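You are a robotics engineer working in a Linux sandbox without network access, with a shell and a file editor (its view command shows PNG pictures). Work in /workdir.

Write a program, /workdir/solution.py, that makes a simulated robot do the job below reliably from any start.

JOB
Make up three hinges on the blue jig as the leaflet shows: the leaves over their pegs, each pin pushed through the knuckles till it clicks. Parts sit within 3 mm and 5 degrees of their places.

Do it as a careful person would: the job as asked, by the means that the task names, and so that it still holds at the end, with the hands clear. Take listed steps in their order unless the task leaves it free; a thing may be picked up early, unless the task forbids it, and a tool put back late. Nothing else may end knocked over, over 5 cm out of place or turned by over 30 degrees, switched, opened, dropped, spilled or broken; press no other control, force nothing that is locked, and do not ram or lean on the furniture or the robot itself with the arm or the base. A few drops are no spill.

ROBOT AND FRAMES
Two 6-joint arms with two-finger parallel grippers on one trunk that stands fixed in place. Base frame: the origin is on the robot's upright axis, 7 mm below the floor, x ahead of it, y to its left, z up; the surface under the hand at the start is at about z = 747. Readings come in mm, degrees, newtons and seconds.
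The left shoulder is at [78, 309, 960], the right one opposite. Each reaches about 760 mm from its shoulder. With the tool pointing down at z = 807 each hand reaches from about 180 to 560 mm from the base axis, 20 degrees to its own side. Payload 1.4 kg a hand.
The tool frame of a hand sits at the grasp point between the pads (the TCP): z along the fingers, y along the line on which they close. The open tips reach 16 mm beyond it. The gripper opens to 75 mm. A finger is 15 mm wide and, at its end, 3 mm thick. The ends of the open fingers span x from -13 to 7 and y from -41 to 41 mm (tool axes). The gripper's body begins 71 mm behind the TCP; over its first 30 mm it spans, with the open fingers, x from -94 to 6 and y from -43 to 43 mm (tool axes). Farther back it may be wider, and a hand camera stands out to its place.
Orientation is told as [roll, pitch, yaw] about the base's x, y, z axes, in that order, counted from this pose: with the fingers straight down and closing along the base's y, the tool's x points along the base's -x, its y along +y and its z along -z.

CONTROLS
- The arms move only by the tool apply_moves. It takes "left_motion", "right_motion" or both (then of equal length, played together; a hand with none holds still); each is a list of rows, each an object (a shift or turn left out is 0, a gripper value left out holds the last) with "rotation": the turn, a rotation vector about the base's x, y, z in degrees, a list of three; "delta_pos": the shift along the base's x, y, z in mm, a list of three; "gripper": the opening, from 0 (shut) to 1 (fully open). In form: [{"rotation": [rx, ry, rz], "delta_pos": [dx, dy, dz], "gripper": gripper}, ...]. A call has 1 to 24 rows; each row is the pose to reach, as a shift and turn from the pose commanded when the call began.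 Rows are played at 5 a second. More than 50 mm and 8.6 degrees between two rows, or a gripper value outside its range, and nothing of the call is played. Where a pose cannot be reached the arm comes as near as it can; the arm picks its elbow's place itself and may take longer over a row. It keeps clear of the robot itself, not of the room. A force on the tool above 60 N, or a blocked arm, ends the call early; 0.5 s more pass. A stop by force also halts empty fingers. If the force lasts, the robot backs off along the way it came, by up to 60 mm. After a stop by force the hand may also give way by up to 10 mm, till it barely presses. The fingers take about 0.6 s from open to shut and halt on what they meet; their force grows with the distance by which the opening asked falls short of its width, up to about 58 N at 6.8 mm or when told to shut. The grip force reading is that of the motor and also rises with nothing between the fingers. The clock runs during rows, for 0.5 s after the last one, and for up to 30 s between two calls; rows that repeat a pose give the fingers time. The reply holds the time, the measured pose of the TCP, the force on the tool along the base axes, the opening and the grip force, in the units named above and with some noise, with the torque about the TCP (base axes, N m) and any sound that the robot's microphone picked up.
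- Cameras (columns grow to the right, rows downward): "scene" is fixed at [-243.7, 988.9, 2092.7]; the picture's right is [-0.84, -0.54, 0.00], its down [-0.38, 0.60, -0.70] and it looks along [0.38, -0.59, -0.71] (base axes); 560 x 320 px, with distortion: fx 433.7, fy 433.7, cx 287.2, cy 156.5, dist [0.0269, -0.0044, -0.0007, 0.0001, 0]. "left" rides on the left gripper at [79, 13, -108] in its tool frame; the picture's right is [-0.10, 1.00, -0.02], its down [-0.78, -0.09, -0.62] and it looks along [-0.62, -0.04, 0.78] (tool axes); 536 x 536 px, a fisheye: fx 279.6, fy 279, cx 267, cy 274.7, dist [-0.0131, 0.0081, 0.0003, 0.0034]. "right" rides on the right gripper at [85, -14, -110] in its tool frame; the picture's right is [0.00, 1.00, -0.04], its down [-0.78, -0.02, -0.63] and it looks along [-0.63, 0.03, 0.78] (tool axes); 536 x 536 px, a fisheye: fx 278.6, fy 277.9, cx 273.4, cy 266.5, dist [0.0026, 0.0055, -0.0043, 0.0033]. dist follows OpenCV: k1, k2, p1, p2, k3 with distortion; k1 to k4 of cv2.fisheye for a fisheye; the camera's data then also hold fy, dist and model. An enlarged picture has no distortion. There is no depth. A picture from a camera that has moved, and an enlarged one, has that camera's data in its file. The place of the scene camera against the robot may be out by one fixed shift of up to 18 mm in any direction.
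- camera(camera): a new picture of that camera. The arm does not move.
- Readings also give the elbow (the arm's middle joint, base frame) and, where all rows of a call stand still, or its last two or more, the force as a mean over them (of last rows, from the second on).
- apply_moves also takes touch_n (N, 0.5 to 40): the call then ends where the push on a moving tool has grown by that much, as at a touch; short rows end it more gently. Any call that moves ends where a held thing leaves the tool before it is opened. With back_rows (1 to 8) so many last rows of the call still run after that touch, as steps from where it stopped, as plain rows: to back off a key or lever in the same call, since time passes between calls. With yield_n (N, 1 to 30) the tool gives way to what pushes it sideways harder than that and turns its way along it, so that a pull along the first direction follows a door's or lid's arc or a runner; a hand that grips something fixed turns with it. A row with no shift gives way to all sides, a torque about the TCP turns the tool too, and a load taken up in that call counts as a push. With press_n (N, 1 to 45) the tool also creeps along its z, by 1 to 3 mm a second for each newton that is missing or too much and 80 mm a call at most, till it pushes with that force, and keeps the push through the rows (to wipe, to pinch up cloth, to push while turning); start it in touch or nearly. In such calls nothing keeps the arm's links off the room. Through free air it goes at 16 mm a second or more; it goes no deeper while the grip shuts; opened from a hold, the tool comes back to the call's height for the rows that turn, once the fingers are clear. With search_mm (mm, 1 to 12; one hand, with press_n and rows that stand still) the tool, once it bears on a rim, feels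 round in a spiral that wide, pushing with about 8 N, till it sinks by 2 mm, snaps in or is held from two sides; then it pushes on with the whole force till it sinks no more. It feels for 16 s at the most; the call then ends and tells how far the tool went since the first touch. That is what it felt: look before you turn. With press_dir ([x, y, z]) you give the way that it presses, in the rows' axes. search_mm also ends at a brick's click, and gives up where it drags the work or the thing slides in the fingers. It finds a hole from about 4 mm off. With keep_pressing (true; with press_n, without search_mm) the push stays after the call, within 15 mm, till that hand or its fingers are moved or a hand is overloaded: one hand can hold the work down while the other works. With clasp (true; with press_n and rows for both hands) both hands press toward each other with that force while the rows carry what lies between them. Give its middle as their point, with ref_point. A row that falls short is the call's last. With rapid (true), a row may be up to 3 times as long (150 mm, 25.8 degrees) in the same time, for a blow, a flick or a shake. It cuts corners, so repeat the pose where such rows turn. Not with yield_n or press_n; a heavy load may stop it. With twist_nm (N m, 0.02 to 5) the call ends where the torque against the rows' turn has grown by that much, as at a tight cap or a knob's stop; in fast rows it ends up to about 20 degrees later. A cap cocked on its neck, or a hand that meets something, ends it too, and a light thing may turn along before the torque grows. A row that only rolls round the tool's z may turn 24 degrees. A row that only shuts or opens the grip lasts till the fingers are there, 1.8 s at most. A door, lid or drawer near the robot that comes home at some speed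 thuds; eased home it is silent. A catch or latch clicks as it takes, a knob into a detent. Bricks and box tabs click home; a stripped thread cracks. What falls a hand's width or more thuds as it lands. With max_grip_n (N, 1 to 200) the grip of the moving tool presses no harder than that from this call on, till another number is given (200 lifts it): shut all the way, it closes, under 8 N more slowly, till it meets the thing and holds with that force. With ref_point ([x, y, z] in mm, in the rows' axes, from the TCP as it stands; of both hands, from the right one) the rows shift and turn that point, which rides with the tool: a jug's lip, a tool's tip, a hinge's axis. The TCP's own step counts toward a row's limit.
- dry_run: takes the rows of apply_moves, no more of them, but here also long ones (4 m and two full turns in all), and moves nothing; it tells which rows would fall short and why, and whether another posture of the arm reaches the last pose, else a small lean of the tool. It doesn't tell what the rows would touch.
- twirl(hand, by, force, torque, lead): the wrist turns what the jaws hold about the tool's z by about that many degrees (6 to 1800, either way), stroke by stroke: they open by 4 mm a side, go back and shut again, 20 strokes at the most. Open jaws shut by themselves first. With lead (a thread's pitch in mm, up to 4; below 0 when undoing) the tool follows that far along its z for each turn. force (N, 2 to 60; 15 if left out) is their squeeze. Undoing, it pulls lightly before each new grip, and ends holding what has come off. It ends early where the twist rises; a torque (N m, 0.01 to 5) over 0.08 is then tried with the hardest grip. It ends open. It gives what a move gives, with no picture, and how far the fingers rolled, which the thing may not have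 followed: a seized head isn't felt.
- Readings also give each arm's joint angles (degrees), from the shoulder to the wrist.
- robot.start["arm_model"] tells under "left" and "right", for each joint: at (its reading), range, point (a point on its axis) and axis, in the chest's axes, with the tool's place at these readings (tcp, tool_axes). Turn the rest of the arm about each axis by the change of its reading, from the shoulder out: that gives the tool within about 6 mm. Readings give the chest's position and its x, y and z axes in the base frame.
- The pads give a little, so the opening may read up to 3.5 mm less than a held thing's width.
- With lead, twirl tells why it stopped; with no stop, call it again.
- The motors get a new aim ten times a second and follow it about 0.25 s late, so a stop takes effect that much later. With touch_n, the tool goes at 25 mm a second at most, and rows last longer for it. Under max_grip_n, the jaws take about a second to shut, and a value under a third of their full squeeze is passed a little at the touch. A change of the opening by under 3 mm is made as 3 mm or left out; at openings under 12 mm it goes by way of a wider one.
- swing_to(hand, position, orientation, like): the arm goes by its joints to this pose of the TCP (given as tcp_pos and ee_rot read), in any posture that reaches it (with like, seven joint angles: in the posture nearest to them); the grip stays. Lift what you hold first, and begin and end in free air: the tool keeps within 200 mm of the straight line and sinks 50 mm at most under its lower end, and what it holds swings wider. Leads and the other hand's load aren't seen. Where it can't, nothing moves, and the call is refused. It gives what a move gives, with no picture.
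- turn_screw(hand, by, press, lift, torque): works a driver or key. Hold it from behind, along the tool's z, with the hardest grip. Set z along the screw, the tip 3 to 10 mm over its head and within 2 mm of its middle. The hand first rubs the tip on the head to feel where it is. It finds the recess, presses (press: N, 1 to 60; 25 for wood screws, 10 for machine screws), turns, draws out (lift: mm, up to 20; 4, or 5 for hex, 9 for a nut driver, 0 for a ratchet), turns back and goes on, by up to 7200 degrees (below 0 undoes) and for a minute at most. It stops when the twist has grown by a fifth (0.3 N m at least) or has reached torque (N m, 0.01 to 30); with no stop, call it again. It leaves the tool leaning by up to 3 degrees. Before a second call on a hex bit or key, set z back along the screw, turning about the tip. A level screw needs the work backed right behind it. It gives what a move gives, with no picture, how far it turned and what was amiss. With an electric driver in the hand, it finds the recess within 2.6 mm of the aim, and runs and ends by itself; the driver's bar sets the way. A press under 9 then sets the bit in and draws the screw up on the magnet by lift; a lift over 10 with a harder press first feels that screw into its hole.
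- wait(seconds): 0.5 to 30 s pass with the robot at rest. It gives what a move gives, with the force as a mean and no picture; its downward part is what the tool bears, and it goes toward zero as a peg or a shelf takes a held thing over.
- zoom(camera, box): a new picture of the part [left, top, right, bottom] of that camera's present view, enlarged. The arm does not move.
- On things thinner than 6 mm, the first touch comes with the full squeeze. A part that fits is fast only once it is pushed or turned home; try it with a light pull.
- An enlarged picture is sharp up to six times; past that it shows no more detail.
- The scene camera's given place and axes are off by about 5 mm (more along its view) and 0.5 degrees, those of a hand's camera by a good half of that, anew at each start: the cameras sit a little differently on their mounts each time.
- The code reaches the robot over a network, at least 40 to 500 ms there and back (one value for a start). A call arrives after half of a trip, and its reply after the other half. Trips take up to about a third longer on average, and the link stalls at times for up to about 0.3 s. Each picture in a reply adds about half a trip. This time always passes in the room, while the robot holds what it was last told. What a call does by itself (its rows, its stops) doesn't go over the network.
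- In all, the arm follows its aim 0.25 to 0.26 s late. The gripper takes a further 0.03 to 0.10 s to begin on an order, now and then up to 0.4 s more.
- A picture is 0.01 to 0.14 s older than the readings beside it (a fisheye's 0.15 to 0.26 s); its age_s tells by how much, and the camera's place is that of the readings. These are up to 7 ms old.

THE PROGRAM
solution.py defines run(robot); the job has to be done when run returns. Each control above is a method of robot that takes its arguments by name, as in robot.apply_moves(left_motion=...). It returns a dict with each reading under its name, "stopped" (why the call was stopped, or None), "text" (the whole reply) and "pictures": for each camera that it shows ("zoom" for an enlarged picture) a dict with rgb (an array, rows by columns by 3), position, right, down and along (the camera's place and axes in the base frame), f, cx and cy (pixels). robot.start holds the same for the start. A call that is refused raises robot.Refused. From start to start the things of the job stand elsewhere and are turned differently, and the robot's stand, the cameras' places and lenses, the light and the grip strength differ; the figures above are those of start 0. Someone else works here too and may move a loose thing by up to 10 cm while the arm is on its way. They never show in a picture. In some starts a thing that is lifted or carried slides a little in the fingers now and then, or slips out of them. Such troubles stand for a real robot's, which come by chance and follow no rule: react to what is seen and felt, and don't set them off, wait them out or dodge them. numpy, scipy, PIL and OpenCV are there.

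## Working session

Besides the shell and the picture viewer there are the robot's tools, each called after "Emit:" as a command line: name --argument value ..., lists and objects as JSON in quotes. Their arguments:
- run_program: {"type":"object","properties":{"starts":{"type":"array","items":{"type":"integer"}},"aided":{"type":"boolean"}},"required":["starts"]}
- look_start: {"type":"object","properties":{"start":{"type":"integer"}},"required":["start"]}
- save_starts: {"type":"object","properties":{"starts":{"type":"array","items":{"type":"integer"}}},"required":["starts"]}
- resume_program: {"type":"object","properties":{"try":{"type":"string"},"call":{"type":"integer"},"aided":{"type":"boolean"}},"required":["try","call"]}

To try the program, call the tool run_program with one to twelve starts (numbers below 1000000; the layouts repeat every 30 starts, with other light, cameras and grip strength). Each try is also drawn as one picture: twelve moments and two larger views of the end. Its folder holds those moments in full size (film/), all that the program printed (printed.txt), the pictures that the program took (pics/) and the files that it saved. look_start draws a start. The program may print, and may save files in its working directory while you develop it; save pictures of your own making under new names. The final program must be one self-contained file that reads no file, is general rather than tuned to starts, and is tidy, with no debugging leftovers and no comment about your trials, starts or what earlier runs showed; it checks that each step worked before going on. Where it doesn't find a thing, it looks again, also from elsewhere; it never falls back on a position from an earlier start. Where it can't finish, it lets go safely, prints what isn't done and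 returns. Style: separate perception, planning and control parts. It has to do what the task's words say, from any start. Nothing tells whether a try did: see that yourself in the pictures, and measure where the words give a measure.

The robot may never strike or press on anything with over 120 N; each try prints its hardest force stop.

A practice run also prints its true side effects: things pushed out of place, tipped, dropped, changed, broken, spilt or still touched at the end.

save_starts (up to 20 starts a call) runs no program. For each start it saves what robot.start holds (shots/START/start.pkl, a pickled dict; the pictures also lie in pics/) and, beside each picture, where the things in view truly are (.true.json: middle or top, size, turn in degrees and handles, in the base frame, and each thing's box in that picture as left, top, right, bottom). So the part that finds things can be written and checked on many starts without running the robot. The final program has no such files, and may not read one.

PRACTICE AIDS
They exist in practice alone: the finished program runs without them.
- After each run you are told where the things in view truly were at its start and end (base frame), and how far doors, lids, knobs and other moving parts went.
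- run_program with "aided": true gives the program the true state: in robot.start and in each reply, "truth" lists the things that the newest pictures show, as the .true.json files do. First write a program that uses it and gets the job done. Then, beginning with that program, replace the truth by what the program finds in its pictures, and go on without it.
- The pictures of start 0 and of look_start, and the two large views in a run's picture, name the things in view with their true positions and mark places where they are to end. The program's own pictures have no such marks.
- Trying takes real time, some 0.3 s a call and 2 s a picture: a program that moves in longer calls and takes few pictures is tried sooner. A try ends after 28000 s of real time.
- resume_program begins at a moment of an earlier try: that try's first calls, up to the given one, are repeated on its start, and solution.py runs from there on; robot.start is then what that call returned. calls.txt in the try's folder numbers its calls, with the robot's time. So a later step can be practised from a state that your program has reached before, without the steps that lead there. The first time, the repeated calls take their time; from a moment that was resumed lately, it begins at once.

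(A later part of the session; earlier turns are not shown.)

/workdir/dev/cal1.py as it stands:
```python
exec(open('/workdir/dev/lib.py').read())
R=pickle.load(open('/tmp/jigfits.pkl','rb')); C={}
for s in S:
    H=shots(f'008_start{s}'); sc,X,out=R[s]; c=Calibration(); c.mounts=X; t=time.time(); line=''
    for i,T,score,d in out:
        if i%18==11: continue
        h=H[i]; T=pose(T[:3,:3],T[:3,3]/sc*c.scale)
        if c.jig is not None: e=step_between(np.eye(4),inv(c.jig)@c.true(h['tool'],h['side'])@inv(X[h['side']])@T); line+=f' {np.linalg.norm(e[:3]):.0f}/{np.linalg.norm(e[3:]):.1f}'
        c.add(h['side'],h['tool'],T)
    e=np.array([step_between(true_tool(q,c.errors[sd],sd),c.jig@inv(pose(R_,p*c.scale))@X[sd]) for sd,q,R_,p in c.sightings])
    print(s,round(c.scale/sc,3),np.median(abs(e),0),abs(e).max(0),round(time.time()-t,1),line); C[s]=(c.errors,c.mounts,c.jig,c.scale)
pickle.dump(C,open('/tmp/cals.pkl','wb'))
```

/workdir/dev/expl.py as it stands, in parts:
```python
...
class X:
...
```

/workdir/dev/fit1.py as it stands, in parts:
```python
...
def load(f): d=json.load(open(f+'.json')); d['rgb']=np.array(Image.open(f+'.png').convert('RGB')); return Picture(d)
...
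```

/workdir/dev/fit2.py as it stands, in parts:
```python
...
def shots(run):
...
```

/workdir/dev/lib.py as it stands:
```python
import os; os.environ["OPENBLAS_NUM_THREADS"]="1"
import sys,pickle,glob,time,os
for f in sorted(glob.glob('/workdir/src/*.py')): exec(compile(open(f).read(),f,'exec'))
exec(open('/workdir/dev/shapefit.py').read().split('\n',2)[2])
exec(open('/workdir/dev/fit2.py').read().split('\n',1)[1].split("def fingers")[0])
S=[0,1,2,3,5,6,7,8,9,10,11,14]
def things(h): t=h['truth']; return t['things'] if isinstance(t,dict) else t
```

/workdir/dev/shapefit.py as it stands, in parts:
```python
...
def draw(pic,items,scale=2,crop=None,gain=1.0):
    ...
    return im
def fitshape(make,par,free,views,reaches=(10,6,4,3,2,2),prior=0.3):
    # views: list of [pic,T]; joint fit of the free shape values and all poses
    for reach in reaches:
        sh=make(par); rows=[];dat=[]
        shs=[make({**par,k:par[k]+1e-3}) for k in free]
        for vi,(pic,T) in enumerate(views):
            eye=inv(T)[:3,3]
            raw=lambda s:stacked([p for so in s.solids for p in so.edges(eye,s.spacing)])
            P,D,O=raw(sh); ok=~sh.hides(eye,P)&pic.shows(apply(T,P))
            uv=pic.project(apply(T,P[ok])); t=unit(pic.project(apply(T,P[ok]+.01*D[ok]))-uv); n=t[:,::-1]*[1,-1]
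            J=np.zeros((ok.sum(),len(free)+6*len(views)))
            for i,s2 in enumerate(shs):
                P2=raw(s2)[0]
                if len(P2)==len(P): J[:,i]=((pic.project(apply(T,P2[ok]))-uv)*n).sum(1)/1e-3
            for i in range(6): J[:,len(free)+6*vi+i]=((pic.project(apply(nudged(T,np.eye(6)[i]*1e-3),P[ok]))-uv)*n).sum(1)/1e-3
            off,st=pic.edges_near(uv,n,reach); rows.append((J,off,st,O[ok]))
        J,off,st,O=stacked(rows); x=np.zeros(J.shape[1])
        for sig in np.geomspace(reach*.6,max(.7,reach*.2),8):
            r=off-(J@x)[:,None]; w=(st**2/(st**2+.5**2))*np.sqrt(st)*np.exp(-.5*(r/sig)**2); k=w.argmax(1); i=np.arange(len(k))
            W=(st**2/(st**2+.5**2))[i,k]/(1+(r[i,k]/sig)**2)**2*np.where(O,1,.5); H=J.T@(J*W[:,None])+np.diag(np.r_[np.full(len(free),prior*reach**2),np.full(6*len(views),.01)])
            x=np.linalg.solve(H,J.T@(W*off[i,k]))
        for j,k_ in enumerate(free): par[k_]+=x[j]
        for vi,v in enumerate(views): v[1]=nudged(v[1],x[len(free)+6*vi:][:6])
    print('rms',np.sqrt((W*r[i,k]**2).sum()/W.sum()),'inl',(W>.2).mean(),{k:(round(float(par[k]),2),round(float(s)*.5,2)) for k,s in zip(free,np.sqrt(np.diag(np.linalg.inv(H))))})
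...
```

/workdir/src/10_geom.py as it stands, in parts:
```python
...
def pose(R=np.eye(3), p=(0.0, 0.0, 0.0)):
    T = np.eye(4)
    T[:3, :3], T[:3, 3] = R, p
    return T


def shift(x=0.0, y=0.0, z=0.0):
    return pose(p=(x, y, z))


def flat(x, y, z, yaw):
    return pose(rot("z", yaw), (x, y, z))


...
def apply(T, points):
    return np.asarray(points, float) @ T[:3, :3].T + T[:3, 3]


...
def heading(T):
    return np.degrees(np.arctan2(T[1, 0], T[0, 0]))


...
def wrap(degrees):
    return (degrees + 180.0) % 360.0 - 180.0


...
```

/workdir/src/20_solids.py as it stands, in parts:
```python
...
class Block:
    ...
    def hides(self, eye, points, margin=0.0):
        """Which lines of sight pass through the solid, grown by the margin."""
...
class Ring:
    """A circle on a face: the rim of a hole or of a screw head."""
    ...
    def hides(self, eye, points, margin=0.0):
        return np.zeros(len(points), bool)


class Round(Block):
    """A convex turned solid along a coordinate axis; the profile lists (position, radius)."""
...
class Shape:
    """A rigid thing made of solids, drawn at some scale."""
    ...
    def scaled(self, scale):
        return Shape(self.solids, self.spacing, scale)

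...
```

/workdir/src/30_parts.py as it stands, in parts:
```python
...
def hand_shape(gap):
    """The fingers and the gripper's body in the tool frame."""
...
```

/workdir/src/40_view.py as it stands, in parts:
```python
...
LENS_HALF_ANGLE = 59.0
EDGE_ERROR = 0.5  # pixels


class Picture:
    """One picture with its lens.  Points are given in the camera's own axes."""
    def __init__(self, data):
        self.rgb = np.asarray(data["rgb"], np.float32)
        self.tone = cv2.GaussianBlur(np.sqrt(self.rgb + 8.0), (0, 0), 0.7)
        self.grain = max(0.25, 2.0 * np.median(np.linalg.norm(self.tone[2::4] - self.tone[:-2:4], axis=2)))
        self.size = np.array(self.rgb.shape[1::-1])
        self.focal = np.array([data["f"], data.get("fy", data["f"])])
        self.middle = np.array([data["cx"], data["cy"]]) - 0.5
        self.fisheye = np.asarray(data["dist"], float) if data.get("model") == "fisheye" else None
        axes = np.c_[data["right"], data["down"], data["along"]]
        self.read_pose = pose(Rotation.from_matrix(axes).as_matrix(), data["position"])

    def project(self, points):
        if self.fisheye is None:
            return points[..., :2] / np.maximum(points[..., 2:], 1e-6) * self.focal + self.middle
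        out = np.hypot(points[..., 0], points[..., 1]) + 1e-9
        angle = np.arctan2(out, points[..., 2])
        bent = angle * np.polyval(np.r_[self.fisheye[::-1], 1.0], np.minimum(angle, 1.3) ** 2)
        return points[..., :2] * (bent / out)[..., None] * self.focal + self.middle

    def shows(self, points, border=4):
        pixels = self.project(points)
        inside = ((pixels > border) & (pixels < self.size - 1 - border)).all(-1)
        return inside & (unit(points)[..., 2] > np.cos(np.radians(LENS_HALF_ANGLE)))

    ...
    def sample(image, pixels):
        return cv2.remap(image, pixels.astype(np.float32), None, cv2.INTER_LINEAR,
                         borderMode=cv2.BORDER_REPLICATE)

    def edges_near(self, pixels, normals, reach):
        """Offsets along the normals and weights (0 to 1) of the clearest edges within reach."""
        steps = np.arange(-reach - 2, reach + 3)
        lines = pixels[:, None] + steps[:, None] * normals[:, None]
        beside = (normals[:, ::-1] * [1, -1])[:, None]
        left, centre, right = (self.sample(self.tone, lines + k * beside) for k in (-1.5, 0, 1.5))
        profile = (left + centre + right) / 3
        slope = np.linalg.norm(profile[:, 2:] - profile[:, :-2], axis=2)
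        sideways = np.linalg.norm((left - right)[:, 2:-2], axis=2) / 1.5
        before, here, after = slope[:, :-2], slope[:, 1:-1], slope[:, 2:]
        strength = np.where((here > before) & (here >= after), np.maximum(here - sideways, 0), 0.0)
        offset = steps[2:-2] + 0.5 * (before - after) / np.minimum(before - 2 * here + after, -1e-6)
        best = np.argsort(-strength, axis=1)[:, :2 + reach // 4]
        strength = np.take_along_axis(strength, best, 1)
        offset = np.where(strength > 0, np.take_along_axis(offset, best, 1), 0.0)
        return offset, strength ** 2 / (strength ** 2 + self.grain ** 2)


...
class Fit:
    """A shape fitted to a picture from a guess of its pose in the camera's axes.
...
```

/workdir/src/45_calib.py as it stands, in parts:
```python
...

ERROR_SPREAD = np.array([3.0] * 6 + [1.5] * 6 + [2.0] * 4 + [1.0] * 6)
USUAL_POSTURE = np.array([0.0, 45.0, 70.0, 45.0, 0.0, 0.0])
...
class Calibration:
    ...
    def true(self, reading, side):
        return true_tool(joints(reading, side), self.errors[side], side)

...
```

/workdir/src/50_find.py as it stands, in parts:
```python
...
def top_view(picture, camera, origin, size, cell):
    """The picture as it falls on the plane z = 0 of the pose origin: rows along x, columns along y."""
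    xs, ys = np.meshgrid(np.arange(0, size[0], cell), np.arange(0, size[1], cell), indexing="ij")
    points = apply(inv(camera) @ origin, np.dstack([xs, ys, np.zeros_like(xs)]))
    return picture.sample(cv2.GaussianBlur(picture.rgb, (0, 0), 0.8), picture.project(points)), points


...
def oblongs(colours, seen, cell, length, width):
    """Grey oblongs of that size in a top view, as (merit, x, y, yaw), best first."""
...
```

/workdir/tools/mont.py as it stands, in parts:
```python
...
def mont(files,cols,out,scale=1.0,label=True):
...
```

View /tmp/m.png

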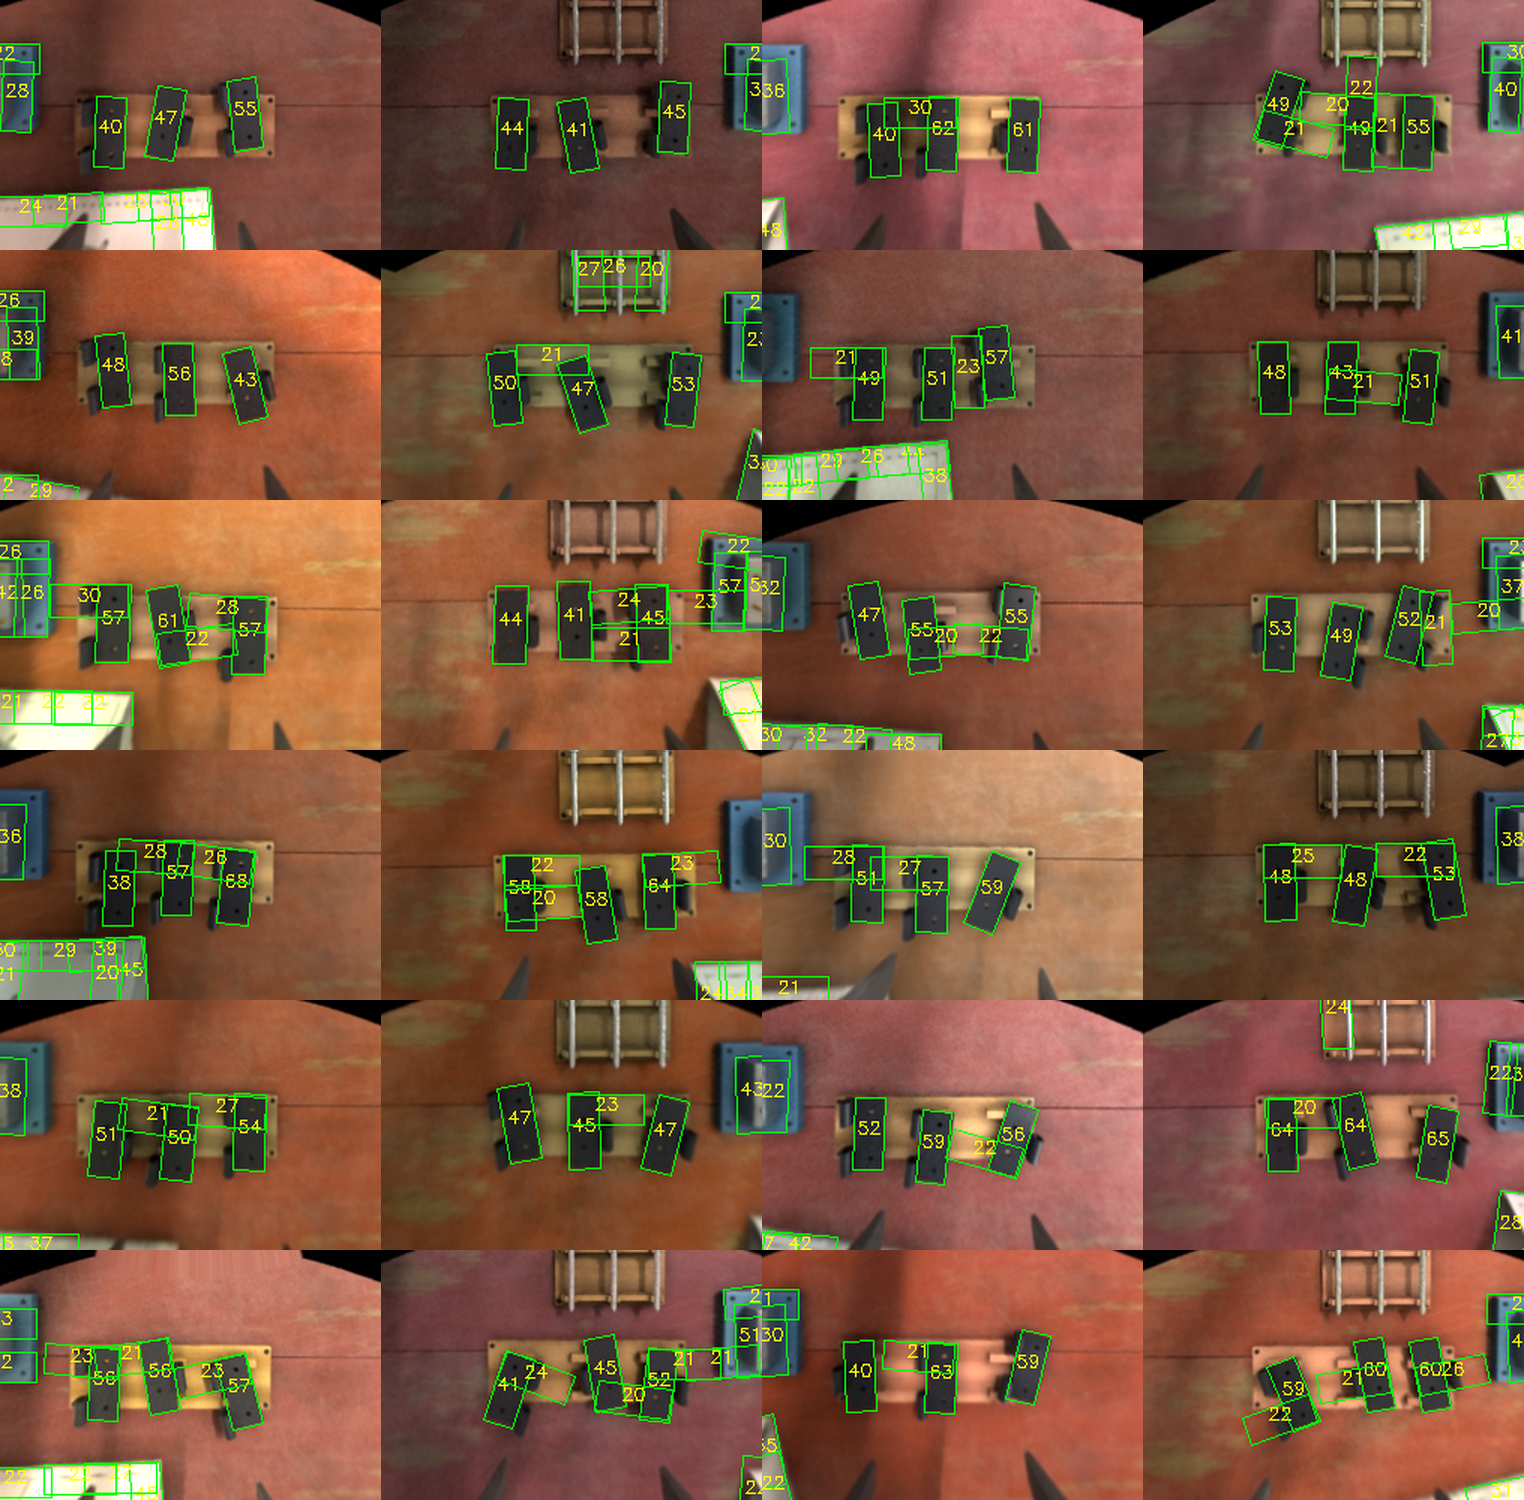

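```bash
cd /workdir && sed -i 's/\[3.0\] \* 6 + \[1.5\] \* 6/[3.0] * 6 + [0.7] * 6/' src/45_calib.py && python dev/cal1.py | cut -c1-10 | tr '\n' ' '
cat > dev/find2.py <<'E'
exec(open('/workdir/dev/lib.py').read())
C=pickle.load(open('/tmp/cals.pkl','rb')); ims=[]
for s in S[:8]:
    H=shots(f'008_start{s}'); c=Calibration(); c.errors,c.mounts,c.jig,c.scale=C[s]; th=[t for t in things(H[0]) if t['name'] in (TWO,ONE)]
    for i in (12,30):
        h=H[i]; sd=h['side']; pc=Picture(h['data']); cam=c.true(h['tool'],sd)@inv(c.mounts[sd]); cov=[(hand_shape(75),c.mounts[sd],1.5)]
        O=c.jig@shift(-90,SIDES[sd]*310-190,-6*c.scale); cell=1.5; t0=time.time()
        col,pts=top_view(pc,cam,O,(250,380),cell); seen=pc.shows(pts)&~hand_shape(75).hides(inv(c.mounts[sd])[:3,3],apply(inv(c.mounts[sd]),pts.reshape(-1,3)),2).reshape(pts.shape[:2])
        bad=[]
        for m,x,y,yaw in oblongs(col,seen,cell,70*c.scale,28.8*c.scale):
            if m<.27: continue
            F=[]
            for kind in (TWO,ONE):
                for flip in (0,180):
                    g=O@flat(x,y,0,yaw+flip)@shift(0,-PLATE_SIDE[kind]*20.45*c.scale,-PLATE*c.scale)
                    f=Fit(pc,SHAPES[kind].scaled(c.scale),inv(cam)@g,[2,2.5,2,1,1,2],cov); F.append((f.score,kind,cam@f.pose))
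            b=max(F,key=lambda f:f[0]); ctr=apply(b[2],np.array([0,PLATE_SIDE[b[1]]*14.7,5.5])*c.scale); t=min(th,key=lambda t:np.linalg.norm(ctr-t['centre']))
            if np.linalg.norm(ctr-t['centre'])<15 and abs((heading(b[2])-t['yaw'])%180-90)<10: print(s,i,round(m,2),np.sort([f[0] for f in F])[::-1],b[1]==t['name'],(ctr-t['centre']).round(1),round(wrap(heading(b[2])-t['yaw']-90)),round((inv(c.jig)@b[2])[2,3]/c.scale,1))
            else: bad.append(round(float(b[0]),2))
        print('   false',bad,round(time.time()-t0,1))
E
python dev/find2.py
```

```text
0 1.0 [0.1 1 0.997 [0 2 0.996 [0 3 1.007 [0 5 1.007 [0 6 1.01 [0. 7 1.001 [0 8 1.0 [0.2 9 1.001 [0 10 0.999 [ 11 1.005 [ 14 0.998 [    false [0.74, 0.38, 0.76, 0.66, 0.35, 0.47] 0.7
   false [0.73, 0.63, 0.71, 0.37] 0.5
1 12 0.64 [0.71 0.59 0.54 0.46] True [-7.2 -2.1 -9.7] -1 -13.1
1 12 0.61 [0.71 0.42 0.41 0.31] True [-7.9 -2.  -7.5] -1 -10.8
1 12 0.4 [0.64 0.45 0.41 0.34] True [-7.6 -2.  -8.8] 1 -12.6
   false [0.35, 0.35, 0.48] 0.7
1 30 0.56 [0.76 0.46 0.43 0.39] True [-10.3   0.7 -10.6] -1 -14.3
1 30 0.48 [0.72 0.56 0.45 0.41] True [-10.8  -0.7 -10.3] 0 -13.9
   false [0.71, 0.48, 0.52, 0.18, 0.32] 0.8
2 12 0.47 [0.67 0.46 0.39 0.3 ] True [ -8.2   1.8 -11. ] 0 -14.2
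2 12 0.45 [0.68 0.46 0.38 0.37] True [ -9.    0.2 -10.9] 1 -13.6
   false [0.52, 0.42, 0.28] 0.6
2 30 0.53 [0.73 0.53 0.45 0.37] True [-5.   8.  -8.9] 0 -11.6
2 30 0.48 [0.77 0.45 0.43 0.38] True [ -4.2   7.1 -10. ] 0 -12.6
2 30 0.46 [0.77 0.49 0.48 0.36] True [ -4.1   7.3 -10.2] 0 -12.9
   false [0.34, 0.52] 0.6
3 12 0.56 [0.67 0.5  0.45 0.37] True [-11.8  -1.8  -7.3] 0 -12.5
3 12 0.51 [0.64 0.49 0.47 0.4 ] True [-11.7  -1.5  -7.5] 0 -12.6
3 12 0.48 [0.66 0.48 0.44 0.37] True [-11.5  -1.5  -6.3] 0 -11.6
   false [0.41, 0.36, 0.28, 0.39] 0.7
3 30 0.51 [0.72 0.49 0.44 0.38] True [-10.6   3.4  -9.5] 1 -15.0
3 30 0.49 [0.7  0.47 0.4  0.39] True [-9.4  3.7 -7.9] 0 -13.1
3 30 0.44 [0.69 0.46 0.4  0.39] True [-9.8  3.2 -8.9] 0 -14.1
   false [0.52, 0.34] 0.6
   false [0.83, 0.68, 0.78, 0.3, 0.42, 0.38, 0.43] 0.7
   false [0.48, 0.35, 0.69, 0.48, 0.62] 0.6
   false [0.72, 0.78, 0.48, 0.78, 0.32, 0.36, 0.36] 0.7
   false [0.67, 0.77, 0.7, 0.37, 0.57, 0.21] 0.7
   false [0.71, 0.57, 0.37, 0.34, 0.66, 0.34, 0.32, 0.26, 0.41, 0.34] 0.9
   false [0.73, 0.75, 0.77, 0.18, 0.24] 0.6
   false [0.84, 0.76, 0.78, 0.38, 0.36] 0.6
   false [0.78, 0.74, 0.78, 0.35] 0.5
```

```bash
cd /workdir && cat > dev/find3.py <<'E'
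exec(open('/workdir/dev/lib.py').read())
C=pickle.load(open('/tmp/cals.pkl','rb')); OUT={}
for s in S:
    H=shots(f'008_start{s}'); c=Calibration(); c.errors,c.mounts,c.jig,c.scale=C[s]; th=things(H[0]); OUT[s]=[]
    for i in (11,12,13,14,15,16,29,30,31,32,33,34,35,36,37):
        if i>=len(H): continue
        h=H[i]; sd=h['side']; pc=Picture(h['data']); cam=c.true(h['tool'],sd)@inv(c.mounts[sd]); cov=[(hand_shape(75),c.mounts[sd],1.5)]
        O=c.jig@shift(-150,SIDES[sd]*310-150,-9*c.scale); cell=1.5
        col,pts=top_view(pc,cam,O,(280,300),cell); seen=pc.shows(pts)&~hand_shape(75).hides(inv(c.mounts[sd])[:3,3],apply(inv(c.mounts[sd]),pts.reshape(-1,3)),2).reshape(pts.shape[:2])
        for kinds,w in (((TWO,ONE),28.8),((PIN,),5.5)):
          if kinds==(PIN,) and i<35: continue
          for m,x,y,yaw in oblongs(col,seen,cell,70*c.scale,w*c.scale)[:6]:
            if m<.27: continue
            F=[]
            for kind in kinds:
                for flip in (0,180):
                    g=O@flat(x,y,0,yaw+flip)@(shift(0,-PLATE_SIDE[kind]*20.45*c.scale,-PLATE*c.scale) if kind!=PIN else shift(-33*c.scale))
                    f=Fit(pc,SHAPES[kind].scaled(c.scale),inv(cam)@g,[2,2.5,2,1,1,2] if kind!=PIN else [5,1.5,2,.01,1,2],cov); F.append((f.score,kind,f))
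            b=max(F,key=lambda f:f[0]); f=Fit(pc,SHAPES[b[1]].scaled(c.scale),b[2].pose,[1.5,1,1.5,1 if b[1]!=PIN else .01,1,1],cov); T=cam@f.pose
            ctr=apply(T,np.array([0,PLATE_SIDE[b[1]]*14.7,5.5] if b[1]!=PIN else [29.3,0,0])*c.scale); t=min(th,key=lambda t:np.linalg.norm(ctr+[10,0,10]-t['centre']))
            ok=np.linalg.norm(ctr+[10,0,10]-t['centre'])<20 and t['name']==b[1] and abs(wrap(heading(T)-t['yaw']-90))<8
            OUT[s].append((i,b[1],ok,m,f.score,f.share,ctr-t['centre'],inv(c.jig)@T,f.pose))
    for i in sorted({o[0] for o in OUT[s]}):
        for ks in ((TWO,ONE),(PIN,)):
            g=[o for o in OUT[s] if o[0]==i and o[2] and o[1] in ks and o[5]>.9]
            if g and s in (0,1,5): print(s,i,ks[0][:5],np.array([o[4] for o in g]),np.mean([o[6] for o in g],0),'z',np.mean([o[7][2,3] for o in g]).round(1),'tilt',np.degrees(np.mean([o[7][:2,2] for o in g],0)),'false',np.array([o[4] for o in OUT[s] if o[0]==i and not o[2] and o[1] in ks]))
pickle.dump(OUT,open('/tmp/parts.pkl','wb'))
E
python dev/find3.py
```

```text
0 11 two-k [0.76 0.68 0.71] [ -9.89  -6.69 -11.34] z -14.5 tilt [0.57 1.09] false [0.37 0.34 0.3 ]
0 12 two-k [0.74 0.76 0.67] [-10.59  -8.79 -10.48] z -13.3 tilt [0.61 0.43] false [0.43 0.28]
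0 13 two-k [0.76 0.78] [-10.46  -8.89  -9.95] z -13.2 tilt [1.37 0.28] false [0.38]
0 14 two-k [0.85] [-11.06  -8.59  -9.66] z -13.1 tilt [1.03 0.46] false [0.29]
0 15 two-k [0.76 0.77 0.65] [ -9.45 -10.12 -10.27] z -13.4 tilt [ 0.64 -0.01] false [0.39]
0 16 two-k [0.83] [-9.57 -8.41 -8.72] z -11.9 tilt [1.15 0.38] false [0.35]
0 29 two-k [0.7  0.68 0.66] [-19.66  -4.04  -9.48] z -12.5 tilt [ 1.43 -0.87] false []
0 30 two-k [0.63 0.74 0.71] [-18.12  -1.79 -10.37] z -13.4 tilt [1.18 0.13] false []
0 31 two-k [0.68 0.73 0.71] [-19.08  -3.67  -9.44] z -12.5 tilt [ 1.16 -0.58] false []
0 32 two-k [0.82] [-18.38  -2.97  -8.51] z -11.8 tilt [ 1.19 -0.14] false []
0 33 two-k [0.61 0.72 0.71] [-18.11  -2.45  -9.74] z -12.9 tilt [ 1.01 -0.11] false []
0 34 two-k [0.83] [-19.1   -2.97  -9.11] z -12.3 tilt [ 1.13 -0.03] false []
0 35 two-k [0.65] [-18.79  -1.64 -10.26] z -13.5 tilt [ 1.17 -0.03] false []
0 36 two-k [0.65] [-21.67  -3.29  -8.69] z -11.9 tilt [ 1.7  -0.05] false []
0 36 hinge [0.7  0.63 0.43] [ -9.76  -0.63 -10.06] z -7.8 tilt [-0.11  0.02] false [0.48 0.34]
0 37 two-k [0.85] [-21.02  -2.61  -8.59] z -11.8 tilt [ 1.19 -0.05] false []
0 37 hinge [0.79 0.74] [-21.3   -1.84  -6.56] z -3.5 tilt [1.3  0.01] false [0.42 0.39 0.39 0.28]
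1 11 two-k [0.67 0.68 0.71] [-8.52 -2.55 -9.14] z -13.1 tilt [0.89 0.55] false []
1 12 two-k [0.72 0.71 0.65] [-6.85 -2.08 -9.66] z -13.7 tilt [-0.22  0.31] false [0.48]
1 13 two-k [0.69 0.71 0.64] [-8.4  -2.85 -9.28] z -13.4 tilt [0.49 0.  ] false [0.38]
1 14 two-k [0.8] [-9.34 -2.9  -8.11] z -12.2 tilt [0.66 0.14] false [0.35]
1 15 two-k [0.71 0.73 0.71] [-9.73 -2.74 -9.6 ] z -13.7 tilt [0.72 0.36] false [0.34]
1 16 two-k [0.82] [-10.89  -2.44  -8.9 ] z -13.0 tilt [0.84 0.17] false []
1 29 two-k [0.77 0.78 0.78] [-11.64  -1.25 -10.78] z -14.7 tilt [ 0.97 -0.88] false []
1 30 two-k [0.78 0.71 0.73] [ -9.35   0.95 -12.28] z -16.5 tilt [0.59 0.14] false []
1 31 two-k [0.74 0.55 0.63] [-15.12  -1.47 -10.35] z -14.6 tilt [0.96 0.13] false [0.33 0.32]
1 32 two-k [0.91] [-11.02   0.15  -9.74] z -13.8 tilt [ 1.07 -0.46] false []
1 33 two-k [0.84 0.8  0.76] [-8.08  0.12 -8.8 ] z -12.9 tilt [ 0.71 -0.45] false []
1 34 two-k [0.88 0.9 ] [-10.47   0.02 -10.51] z -14.6 tilt [ 1.28 -0.27] false []
1 35 two-k [0.74 0.76] [-10.81  -1.46 -12.28] z -16.4 tilt [ 0.88 -0.32] false []
1 35 hinge [0.52] [-20.62  -4.86 -20.88] z -16.7 tilt [ 2.85 -0.02] false [0.46 0.44 0.63 0.38 0.36]
1 36 two-k [0.72 0.63] [-10.32  -1.16 -10.59] z -14.7 tilt [ 0.35 -0.08] false [0.59]
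1 36 hinge [0.72 0.66] [-11.11   0.1   -9.09] z -6.4 tilt [0.14 0.  ] false [0.58 0.4  0.26]
1 37 two-k [0.82 0.85] [-12.78  -1.45  -8.94] z -13.0 tilt [ 0.93 -0.42] false [0.65]
1 37 hinge [0.73 0.74] [-11.35   0.32  -8.56] z -5.5 tilt [ 0.84 -0.01] false [0.63 0.3  0.82 0.37]
5 11 two-k [0.73 0.7  0.76] [-17.48   4.88  -9.1 ] z -15.9 tilt [0.84 0.18] false [0.46]
5 12 two-k [0.83 0.67 0.79] [-16.63   3.91  -7.44] z -14.2 tilt [ 1.15 -0.55] false [0.43 0.37 0.29]
5 13 two-k [0.72 0.81 0.73] [-17.38   3.99  -6.47] z -13.3 tilt [ 0.28 -0.24] false [0.39 0.42 0.43]
5 14 two-k [0.83] [-19.12   4.92  -5.54] z -12.5 tilt [ 0.76 -0.28] false [0.41]
5 15 two-k [0.83 0.73] [-16.26   3.37  -6.86] z -13.7 tilt [ 0.64 -0.07] false [0.4  0.43]
5 16 two-k [0.89] [-17.55   3.55  -5.72] z -12.5 tilt [ 0.83 -0.08] false []
5 29 two-k [0.64 0.71 0.68] [ -4.57   9.23 -11.1 ] z -17.8 tilt [ 1.11 -0.74] false []
5 30 two-k [0.7  0.59 0.63] [-8.2  10.26 -9.82] z -16.8 tilt [2.18 1.3 ] false [0.32]
5 31 two-k [0.69 0.71 0.63] [ -8.28  11.76 -10.24] z -16.8 tilt [ 1.22 -0.69] false []
5 32 two-k [0.77] [ -9.87  11.31 -10.47] z -17.3 tilt [1.28 0.11] false []
5 33 two-k [0.68 0.66 0.7 ] [ -6.43  10.47 -10.57] z -17.4 tilt [0.9  0.41] false [0.4]
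5 34 two-k [0.82] [-6.94 10.12 -9.55] z -16.4 tilt [1.21 0.11] false []
5 35 two-k [0.63 0.67] [ -6.28  11.91 -10.52] z -17.3 tilt [ 1. -0.] false []
5 36 two-k [0.64 0.65] [-4.51 13.33 -8.62] z -15.1 tilt [0.74 0.56] false []
5 36 hinge [0.51] [-7.12 10.59 -8.87] z -8.3 tilt [ 0.48 -0.01] false [0.38 0.35 0.48 0.51]
5 37 two-k [0.8  0.78] [-4.74 13.59 -8.28] z -15.1 tilt [0.84 0.06] false []
5 37 hinge [0.7  0.63] [-6.75  9.57 -3.67] z -3.2 tilt [ 0.38 -0.01] false [0.33 0.38 0.36 0.26]
```

```bash
cd /workdir && cat > /tmp/a.py <<'E'
exec(open('/workdir/dev/lib.py').read())
R=pickle.load(open('/tmp/jigfits.pkl','rb'))
ims=[]
for s,idx in ((5,(9,7)),):
    H=shots(f'008_start{s}'); sc,X,out=R[s]
    for i,T,_,_ in out:
        if i in idx:
            pc=Picture(H[i]['data']); im=draw(pc,[(Shape(SHAPES['jig'].solids,4,sc),T)],4,gain=1.4); u=(pc.project(apply(T,[[0,60,0]]))[0]*4).astype(int)
            ims.append(im[u[1]-350:u[1]+350,u[0]-700:u[0]+700])
mont(ims,1,'/tmp/m.png',1)
E
python /tmp/a.py
```

```text
(no output)
```

View /tmp/m.png

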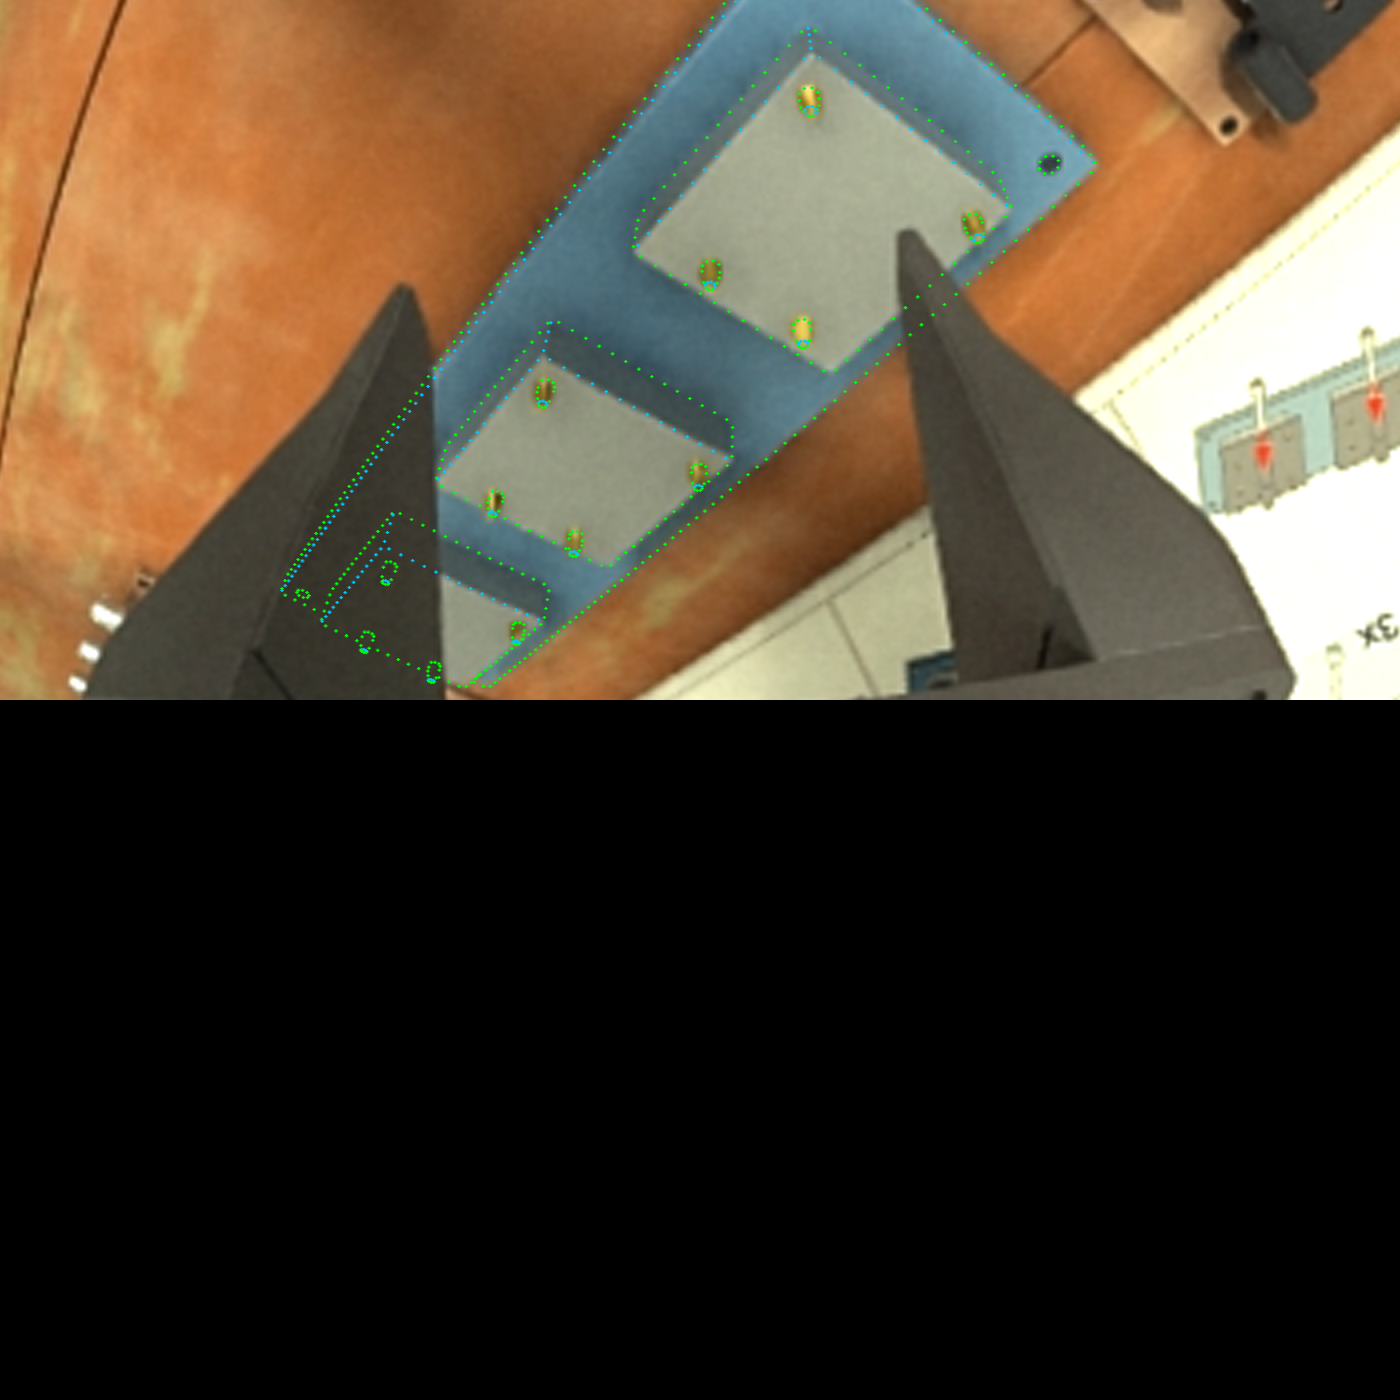

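```bash
cd /workdir && python - <<'E'
s=open('src/40_view.py').read()
s=s.replace("""        self.tone = cv2.GaussianBlur(np.sqrt(self.rgb + 8.0), (0, 0), 0.7)
        self.grain = max(0.25, 2.0 * np.median(np.linalg.norm(self.tone[2::4] - self.tone[:-2:4], axis=2)))
""","""        self.light = cv2.GaussianBlur((self.rgb + 8.0) ** GAMMA, (0, 0), 0.7)
        tone = self.light[::2] ** (0.5 / GAMMA)
        self.grain = max(0.25, 2.0 * np.median(np.linalg.norm(np.diff(tone, axis=0), axis=2)))
""")
s=s.replace("EDGE_ERROR = 0.5  # pixels","EDGE_ERROR = 0.5  # pixels\nGAMMA = 1.0")
old=s[s.index("        left, centre, right ="):s.index("        offset = steps[2:-2]")]
s=s.replace(old,"""        left, centre, right = (self.sample(self.light, lines + k * beside) for k in (-1.5, 0, 1.5))
        profile = (left + centre + right) / 3
        slope = np.linalg.norm(profile[:, 2:] - profile[:, :-2], axis=2)
        sideways = np.linalg.norm((left - right)[:, 2:-2], axis=2) / 1.5
        before, here, after = slope[:, :-2], slope[:, 1:-1], slope[:, 2:]
        strength = np.where((here > before) & (here >= after), np.maximum(here - sideways, 0), 0.0)
        strength *= 0.5 / GAMMA * profile[:, 2:-2].mean(2) ** (0.5 / GAMMA - 1)
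""")
open('src/40_view.py','w').write(s)
E
cat > dev/gamma.py <<'E'
exec(open('/workdir/dev/lib.py').read())
C=pickle.load(open('/tmp/cals.pkl','rb')); OUT=pickle.load(open('/tmp/parts.pkl','rb')); G=(0.5,1,1.5,2.2); A=[]
for s in S:
    H=shots(f'008_start{s}'); er,X,J,sc=C[s]
    for grp in ((14,16),(32,34),(37,)):
      D=[]
      for o in OUT[s]:
        if o[0] in grp and o[2] and o[5]>.95 and (o[1]==PIN)==(grp==(37,)):
            d=[]; sl=[1.5,1,1.5,1 if o[1]!=PIN else .01,1,1]
            for GAMMA in G:
                fz,ff=(Fit(Picture(H[i]['data']),SHAPES[o[1]].scaled(sc),o[8],sl,[(hand_shape(75),X[H[i]['side']],1.5)]) for i in (o[0],o[0]-1))
                d.append((100*(np.linalg.norm(ff.pose[:3,3])/np.linalg.norm(fz.pose[:3,3])-1),ff.score,fz.score))
            D.append(d)
      if D: D=np.mean(D,0); print(s,grp,*D.T); A.append((grp,D))
print(np.mean([d for g,d in A if g!=(37,)],0).T); print(np.mean([d for g,d in A if g==(37,)],0).T)
E
python dev/gamma.py
```

```text
0 (14, 16) [0.69 0.57 0.42 0.22] [0.77 0.77 0.77 0.75] [0.84 0.84 0.84 0.84]
0 (32, 34) [0.34 0.25 0.23 0.16] [0.7  0.7  0.7  0.69] [0.82 0.83 0.83 0.83]
0 (37,) [0.13 0.17 0.25 0.27] [0.66 0.63 0.61 0.6 ] [0.76 0.76 0.75 0.74]
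1 (14, 16) [0.59 0.42 0.35 0.15] [0.7  0.7  0.69 0.67] [0.81 0.81 0.81 0.81]
1 (32, 34) [0.94 0.78 0.65 0.49] [0.77 0.76 0.75 0.74] [0.89 0.89 0.89 0.89]
1 (37,) [-0.11 -0.2  -0.44 -0.55] [0.69 0.67 0.62 0.6 ] [0.74 0.73 0.73 0.71]
2 (14, 16) [0.65 0.49 0.28 0.02] [0.68 0.69 0.69 0.68] [0.8  0.8  0.81 0.8 ]
2 (32, 34) [0.73 0.62 0.52 0.35] [0.77 0.77 0.77 0.77] [0.82 0.83 0.83 0.83]
2 (37,) [0.52 0.35 0.18 0.02] [0.69 0.64 0.6  0.57] [0.74 0.74 0.73 0.72]
3 (14, 16) [0.75 0.64 0.56 0.43] [0.66 0.66 0.65 0.64] [0.79 0.8  0.8  0.8 ]
3 (32, 34) [ 0.3   0.2   0.1  -0.11] [0.7  0.7  0.7  0.69] [0.83 0.84 0.84 0.85]
3 (37,) [1.   0.89 0.48 0.49] [0.69 0.65 0.59 0.54] [0.73 0.71 0.69 0.65]
5 (14, 16) [ 0.36  0.21  0.03 -0.22] [0.8  0.79 0.78 0.77] [0.86 0.86 0.86 0.84]
5 (32, 34) [0.51 0.37 0.21 0.01] [0.68 0.69 0.7  0.68] [0.8  0.8  0.81 0.81]
5 (37,) [1.16 1.09 0.66 0.17] [0.66 0.61 0.54 0.5 ] [0.7  0.69 0.68 0.66]
6 (14, 16) [0.48 0.38 0.27 0.12] [0.79 0.78 0.77 0.75] [0.88 0.87 0.87 0.85]
6 (32, 34) [ 0.4   0.26  0.11 -0.07] [0.75 0.76 0.76 0.75] [0.83 0.84 0.84 0.84]
6 (37,) [0.73 0.84 0.66 0.4 ] [0.68 0.64 0.6  0.56] [0.75 0.73 0.72 0.69]
8 (14, 16) [0.62 0.47 0.33 0.14] [0.81 0.81 0.81 0.79] [0.88 0.88 0.88 0.88]
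8 (32, 34) [0.58 0.42 0.26 0.02] [0.83 0.83 0.83 0.82] [0.91 0.9  0.9  0.9 ]
8 (37,) [0.32 0.59 0.72 0.89] [0.78 0.73 0.68 0.64] [0.86 0.86 0.84 0.81]
9 (14, 16) [ 0.52  0.37  0.23 -0.02] [0.8  0.81 0.81 0.8 ] [0.87 0.87 0.87 0.87]
9 (32, 34) [0.73 0.51 0.34 0.13] [0.73 0.75 0.75 0.72] [0.8  0.82 0.83 0.83]
9 (37,) [0.65 0.84 0.38 0.  ] [0.73 0.68 0.61 0.54] [0.71 0.69 0.66 0.58]
10 (14, 16) [0.71 0.52 0.29 0.  ] [0.71 0.71 0.7  0.7 ] [0.82 0.82 0.83 0.82]
11 (14, 16) [0.13 0.22 0.18 0.03] [0.7  0.69 0.67 0.67] [0.85 0.84 0.84 0.84]
11 (32, 34) [ 0.38  0.22  0.09 -0.07] [0.72 0.72 0.73 0.72] [0.83 0.84 0.84 0.84]
11 (37,) [1.52 1.63 1.01 0.33] [0.82 0.77 0.7  0.62] [0.78 0.76 0.74 0.71]
14 (14, 16) [ 0.81  0.51  0.21 -0.17] [0.69 0.68 0.68 0.67] [0.83 0.83 0.84 0.83]
14 (32, 34) [0.62 0.46 0.3  0.07] [0.73 0.73 0.73 0.7 ] [0.84 0.83 0.83 0.83]
14 (37,) [0.8  0.56 0.36 0.14] [0.66 0.62 0.59 0.57] [0.69 0.68 0.67 0.64]
[[0.56 0.42 0.28 0.08]
 [0.74 0.74 0.74 0.72]
 [0.84 0.84 0.84 0.84]]
[[0.67 0.68 0.43 0.22]
 [0.71 0.66 0.61 0.57]
 [0.75 0.73 0.72 0.69]]
```

```bash
cd /workdir && python - <<'E'
s=open('src/40_view.py').read()
s=s.replace("GAMMA = 1.0","GAMMA = 2.2  # edges are placed in linear light, where blur does not move them")
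open('src/40_view.py','w').write(s)
E
sed -i 's/prior=0.3):/prior=0.02):/' dev/shapefit.py
cat > dev/fit7.py <<'E'
exec(open('/workdir/dev/lib.py').read())
C=pickle.load(open('/tmp/cals.pkl','rb')); OUT=pickle.load(open('/tmp/parts.pkl','rb'))
def leaf(kind):
  def f(p):
    g=PLATE_SIDE[kind]; S=[box((-35,35),(g*p['in'],g*p['out']),(0,p['t']))]+[Ring((x*p['hx'],g*p['hy'],p['t']),2,p['hr']) for x in (-1,1)]
    for sp in ([(-p['e'],-p['k']),(p['k'],p['e'])] if kind==TWO else [(-p['k'],p['k'])]):
        S.append(Round((0,0,p['z']),0,[(x,p['R']) for x in sp])); S.append(box((sp[0]-.2,sp[1]+.2),(g,g*6.4),(-.2,2.6),Bulk)); S+=[Ring((x,0,p['z']),0,p['b']) for x in sp]
    return Shape(S,1.0)
  return f
def pin(p): return Shape([Round((0,0,0),0,[(0,p['r']),(p['c'],p['r']),(69.8,p['tr'])]),Round((0,0,0),0,[(-11.2,p['br']),(p['hc'],p['R']),(p['sh'],p['R'])])],.5)
for grp in (S[::2],S[1::2]):
  V={TWO:[],ONE:[],PIN:[]}
  for s in grp:
    H=shots(f'008_start{s}'); sc=C[s][3]
    for o in OUT[s]:
        if o[0] in (14,16,32,34,37) and o[2] and o[5]>.98 and H[o[0]]['kind']=='zoom' and o[4]>.66: V[o[1]].append([Picture(H[o[0]]['data']),pose(o[8][:3,:3],o[8][:3,3]/sc)])
  for kind in (TWO,ONE):
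    p={'in':6.05,'out':34.85,'t':2.35,'hx':PEG_X[kind],'hy':22,'hr':2.47,'k':12.45 if kind==TWO else 11.6,'R':5.5,'z':5.5,'b':3.1}
    if kind==TWO: p['e']=35
    print(len(V[kind]),end=' '); fitshape(leaf(kind),p,list(p),V[kind],(3,2,2,2))
  p=dict(r=2.72,c=66.6,tr=1.27,br=3.5,hc=-8.2,R=5.47,sh=0); fitshape(pin,p,list(p),V[PIN],(3,2,2,2))
E
cat > dev/fit5.py <<'E'
exec(open('/workdir/dev/lib.py').read())
R=pickle.load(open('/tmp/jigfits.pkl','rb'))
def jig(p):
    S=[box((-p['bx0'],p['bx']),(-p['by0'],p['by']),(-p['h']-p['bh'],-p['h']))]
    for a,b in itertools.product((-1,1),(-1,1)): S.append(Ring((p['so']+a*p['sx'],b*p['sy'],-p['h']+.15),2,p['sr']))
    for k in (-1,0,1):
        y=k*p['d']; S.append(box((-p['ax0'],p['ax']),(y-p['ay0'],y+p['ay']),(-p['h'],0)))
        for x,yy in ((p['w'],p['py']),(-p['w'],p['py']),(p['n'],-p['py']),(-p['n'],-p['py'])):
            S.append(Round((x,y+yy,0),2,[(0,p['pr']),(p['p1'],p['pr']),(p['p2'],p['pt'])]))
    return Shape(S,1.6)
for group in ((1,5,0),(8,6,11)):
    p=dict(bx=43,bx0=43,by=142.4,by0=142.4,h=14,bh=7.5,sx=35,so=-.7,sy=135.3,sr=2.4,d=96,ax=28,ax0=28,ay=29,ay0=29,w=23,n=13,py=22,pr=2.0,p1=3,p2=6.6,pt=1); V=[]
    for s in group:
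        H=shots(f'008_start{s}'); sc,X,out=R[s]
        for i,T,score,d in out:
            if i%18 in (6,7,8,9,10): V.append([Picture(H[i]['data']),pose(T[:3,:3],T[:3,3]/sc)])
    fitshape(jig,p,[k for k in p if k not in ('d','p1')],V,(3,2,2,2,2))
E
(python dev/fit7.py > /tmp/f7.txt &) ; python dev/fit5.py; sleep 5; cat /tmp/f7.txt
```

```text
rms 0.25058615574363147 inl 0.6859631963241817 {'bx': (44.07, 0.05), 'bx0': (42.71, 0.02), 'by': (142.31, 0.03), 'by0': (141.81, 0.03), 'h': (14.44, 0.02), 'bh': (7.36, 0.02), 'sx': (35.41, 0.04), 'so': (-0.43, 0.05), 'sy': (135.4, 0.03), 'sr': (2.4, 1.77), 'ax': (27.71, 0.03), 'ax0': (28.68, 0.02), 'ay': (29.3, 0.01), 'ay0': (28.93, 0.01), 'w': (22.81, 0.02), 'n': (12.77, 0.02), 'py': (21.98, 0.01), 'pr': (2.21, 0.01), 'p2': (7.27, 0.03), 'pt': (0.84, 0.02)}
rms 0.25092825087703724 inl 0.6840680765172714 {'bx': (44.09, 0.05), 'bx0': (42.63, 0.02), 'by': (142.3, 0.03), 'by0': (141.66, 0.03), 'h': (14.38, 0.02), 'bh': (7.35, 0.02), 'sx': (35.4, 0.04), 'so': (-0.43, 0.05), 'sy': (135.29, 0.03), 'sr': (2.4, 1.77), 'ax': (27.73, 0.03), 'ax0': (28.59, 0.02), 'ay': (29.35, 0.01), 'ay0': (28.89, 0.01), 'w': (22.84, 0.02), 'n': (12.76, 0.02), 'py': (21.97, 0.01), 'pr': (2.19, 0.01), 'p2': (7.25, 0.03), 'pt': (0.84, 0.02)}
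10 rms 0.19843412854536446 inl 0.7965892747072119 {'in': (6.11, 0.02), 'out': (34.98, 0.03), 't': (2.33, 0.03), 'hx': (23.0, 0.02), 'hy': (22.1, 0.03), 'hr': (2.48, 0.01), 'k': (12.49, 0.01), 'R': (5.51, 0.01), 'z': (5.51, 0.04), 'b': (3.13, 0.01), 'e': (35.0, 0.02)}
13 rms 0.1825897878594459 inl 0.8403809523809523 {'in': (6.14, 0.01), 'out': (34.92, 0.04), 't': (2.34, 0.03), 'hx': (12.88, 0.02), 'hy': (22.04, 0.03), 'hr': (2.48, 0.01), 'k': (11.62, 0.01), 'R': (5.49, 0.01), 'z': (5.49, 0.04), 'b': (3.11, 0.01)}
rms 0.21265091590730803 inl 0.7483743285270003 {'r': (2.71, 0.02), 'c': (67.25, 0.43), 'tr': (1.51, 0.25), 'br': (3.69, 0.04), 'hc': (-8.55, 0.04), 'R': (5.49, 0.05), 'sh': (1.06, 0.08)}
13 rms 0.18029941752200077 inl 0.8405634704658236 {'in': (6.11, 0.01), 'out': (34.91, 0.03), 't': (2.32, 0.02), 'hx': (23.0, 0.02), 'hy': (22.02, 0.02), 'hr': (2.48, 0.01), 'k': (12.47, 0.01), 'R': (5.47, 0.01), 'z': (5.5, 0.03), 'b': (3.11, 0.01), 'e': (35.01, 0.01)}
14 rms 0.17021027984558415 inl 0.8441371880050278 {'in': (6.13, 0.01), 'out': (34.94, 0.04), 't': (2.32, 0.02), 'hx': (12.88, 0.02), 'hy': (22.03, 0.03), 'hr': (2.46, 0.01), 'k': (11.63, 0.01), 'R': (5.47, 0.01), 'z': (5.49, 0.04), 'b': (3.11, 0.01)}
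rms 0.2528813687550364 inl 0.7431252021999353 {'r': (2.67, 0.02), 'c': (66.95, 0.22), 'tr': (1.32, 0.14), 'br': (3.65, 0.04), 'hc': (-8.54, 0.05), 'R': (5.45, 0.04), 'sh': (0.97, 0.07)}
```

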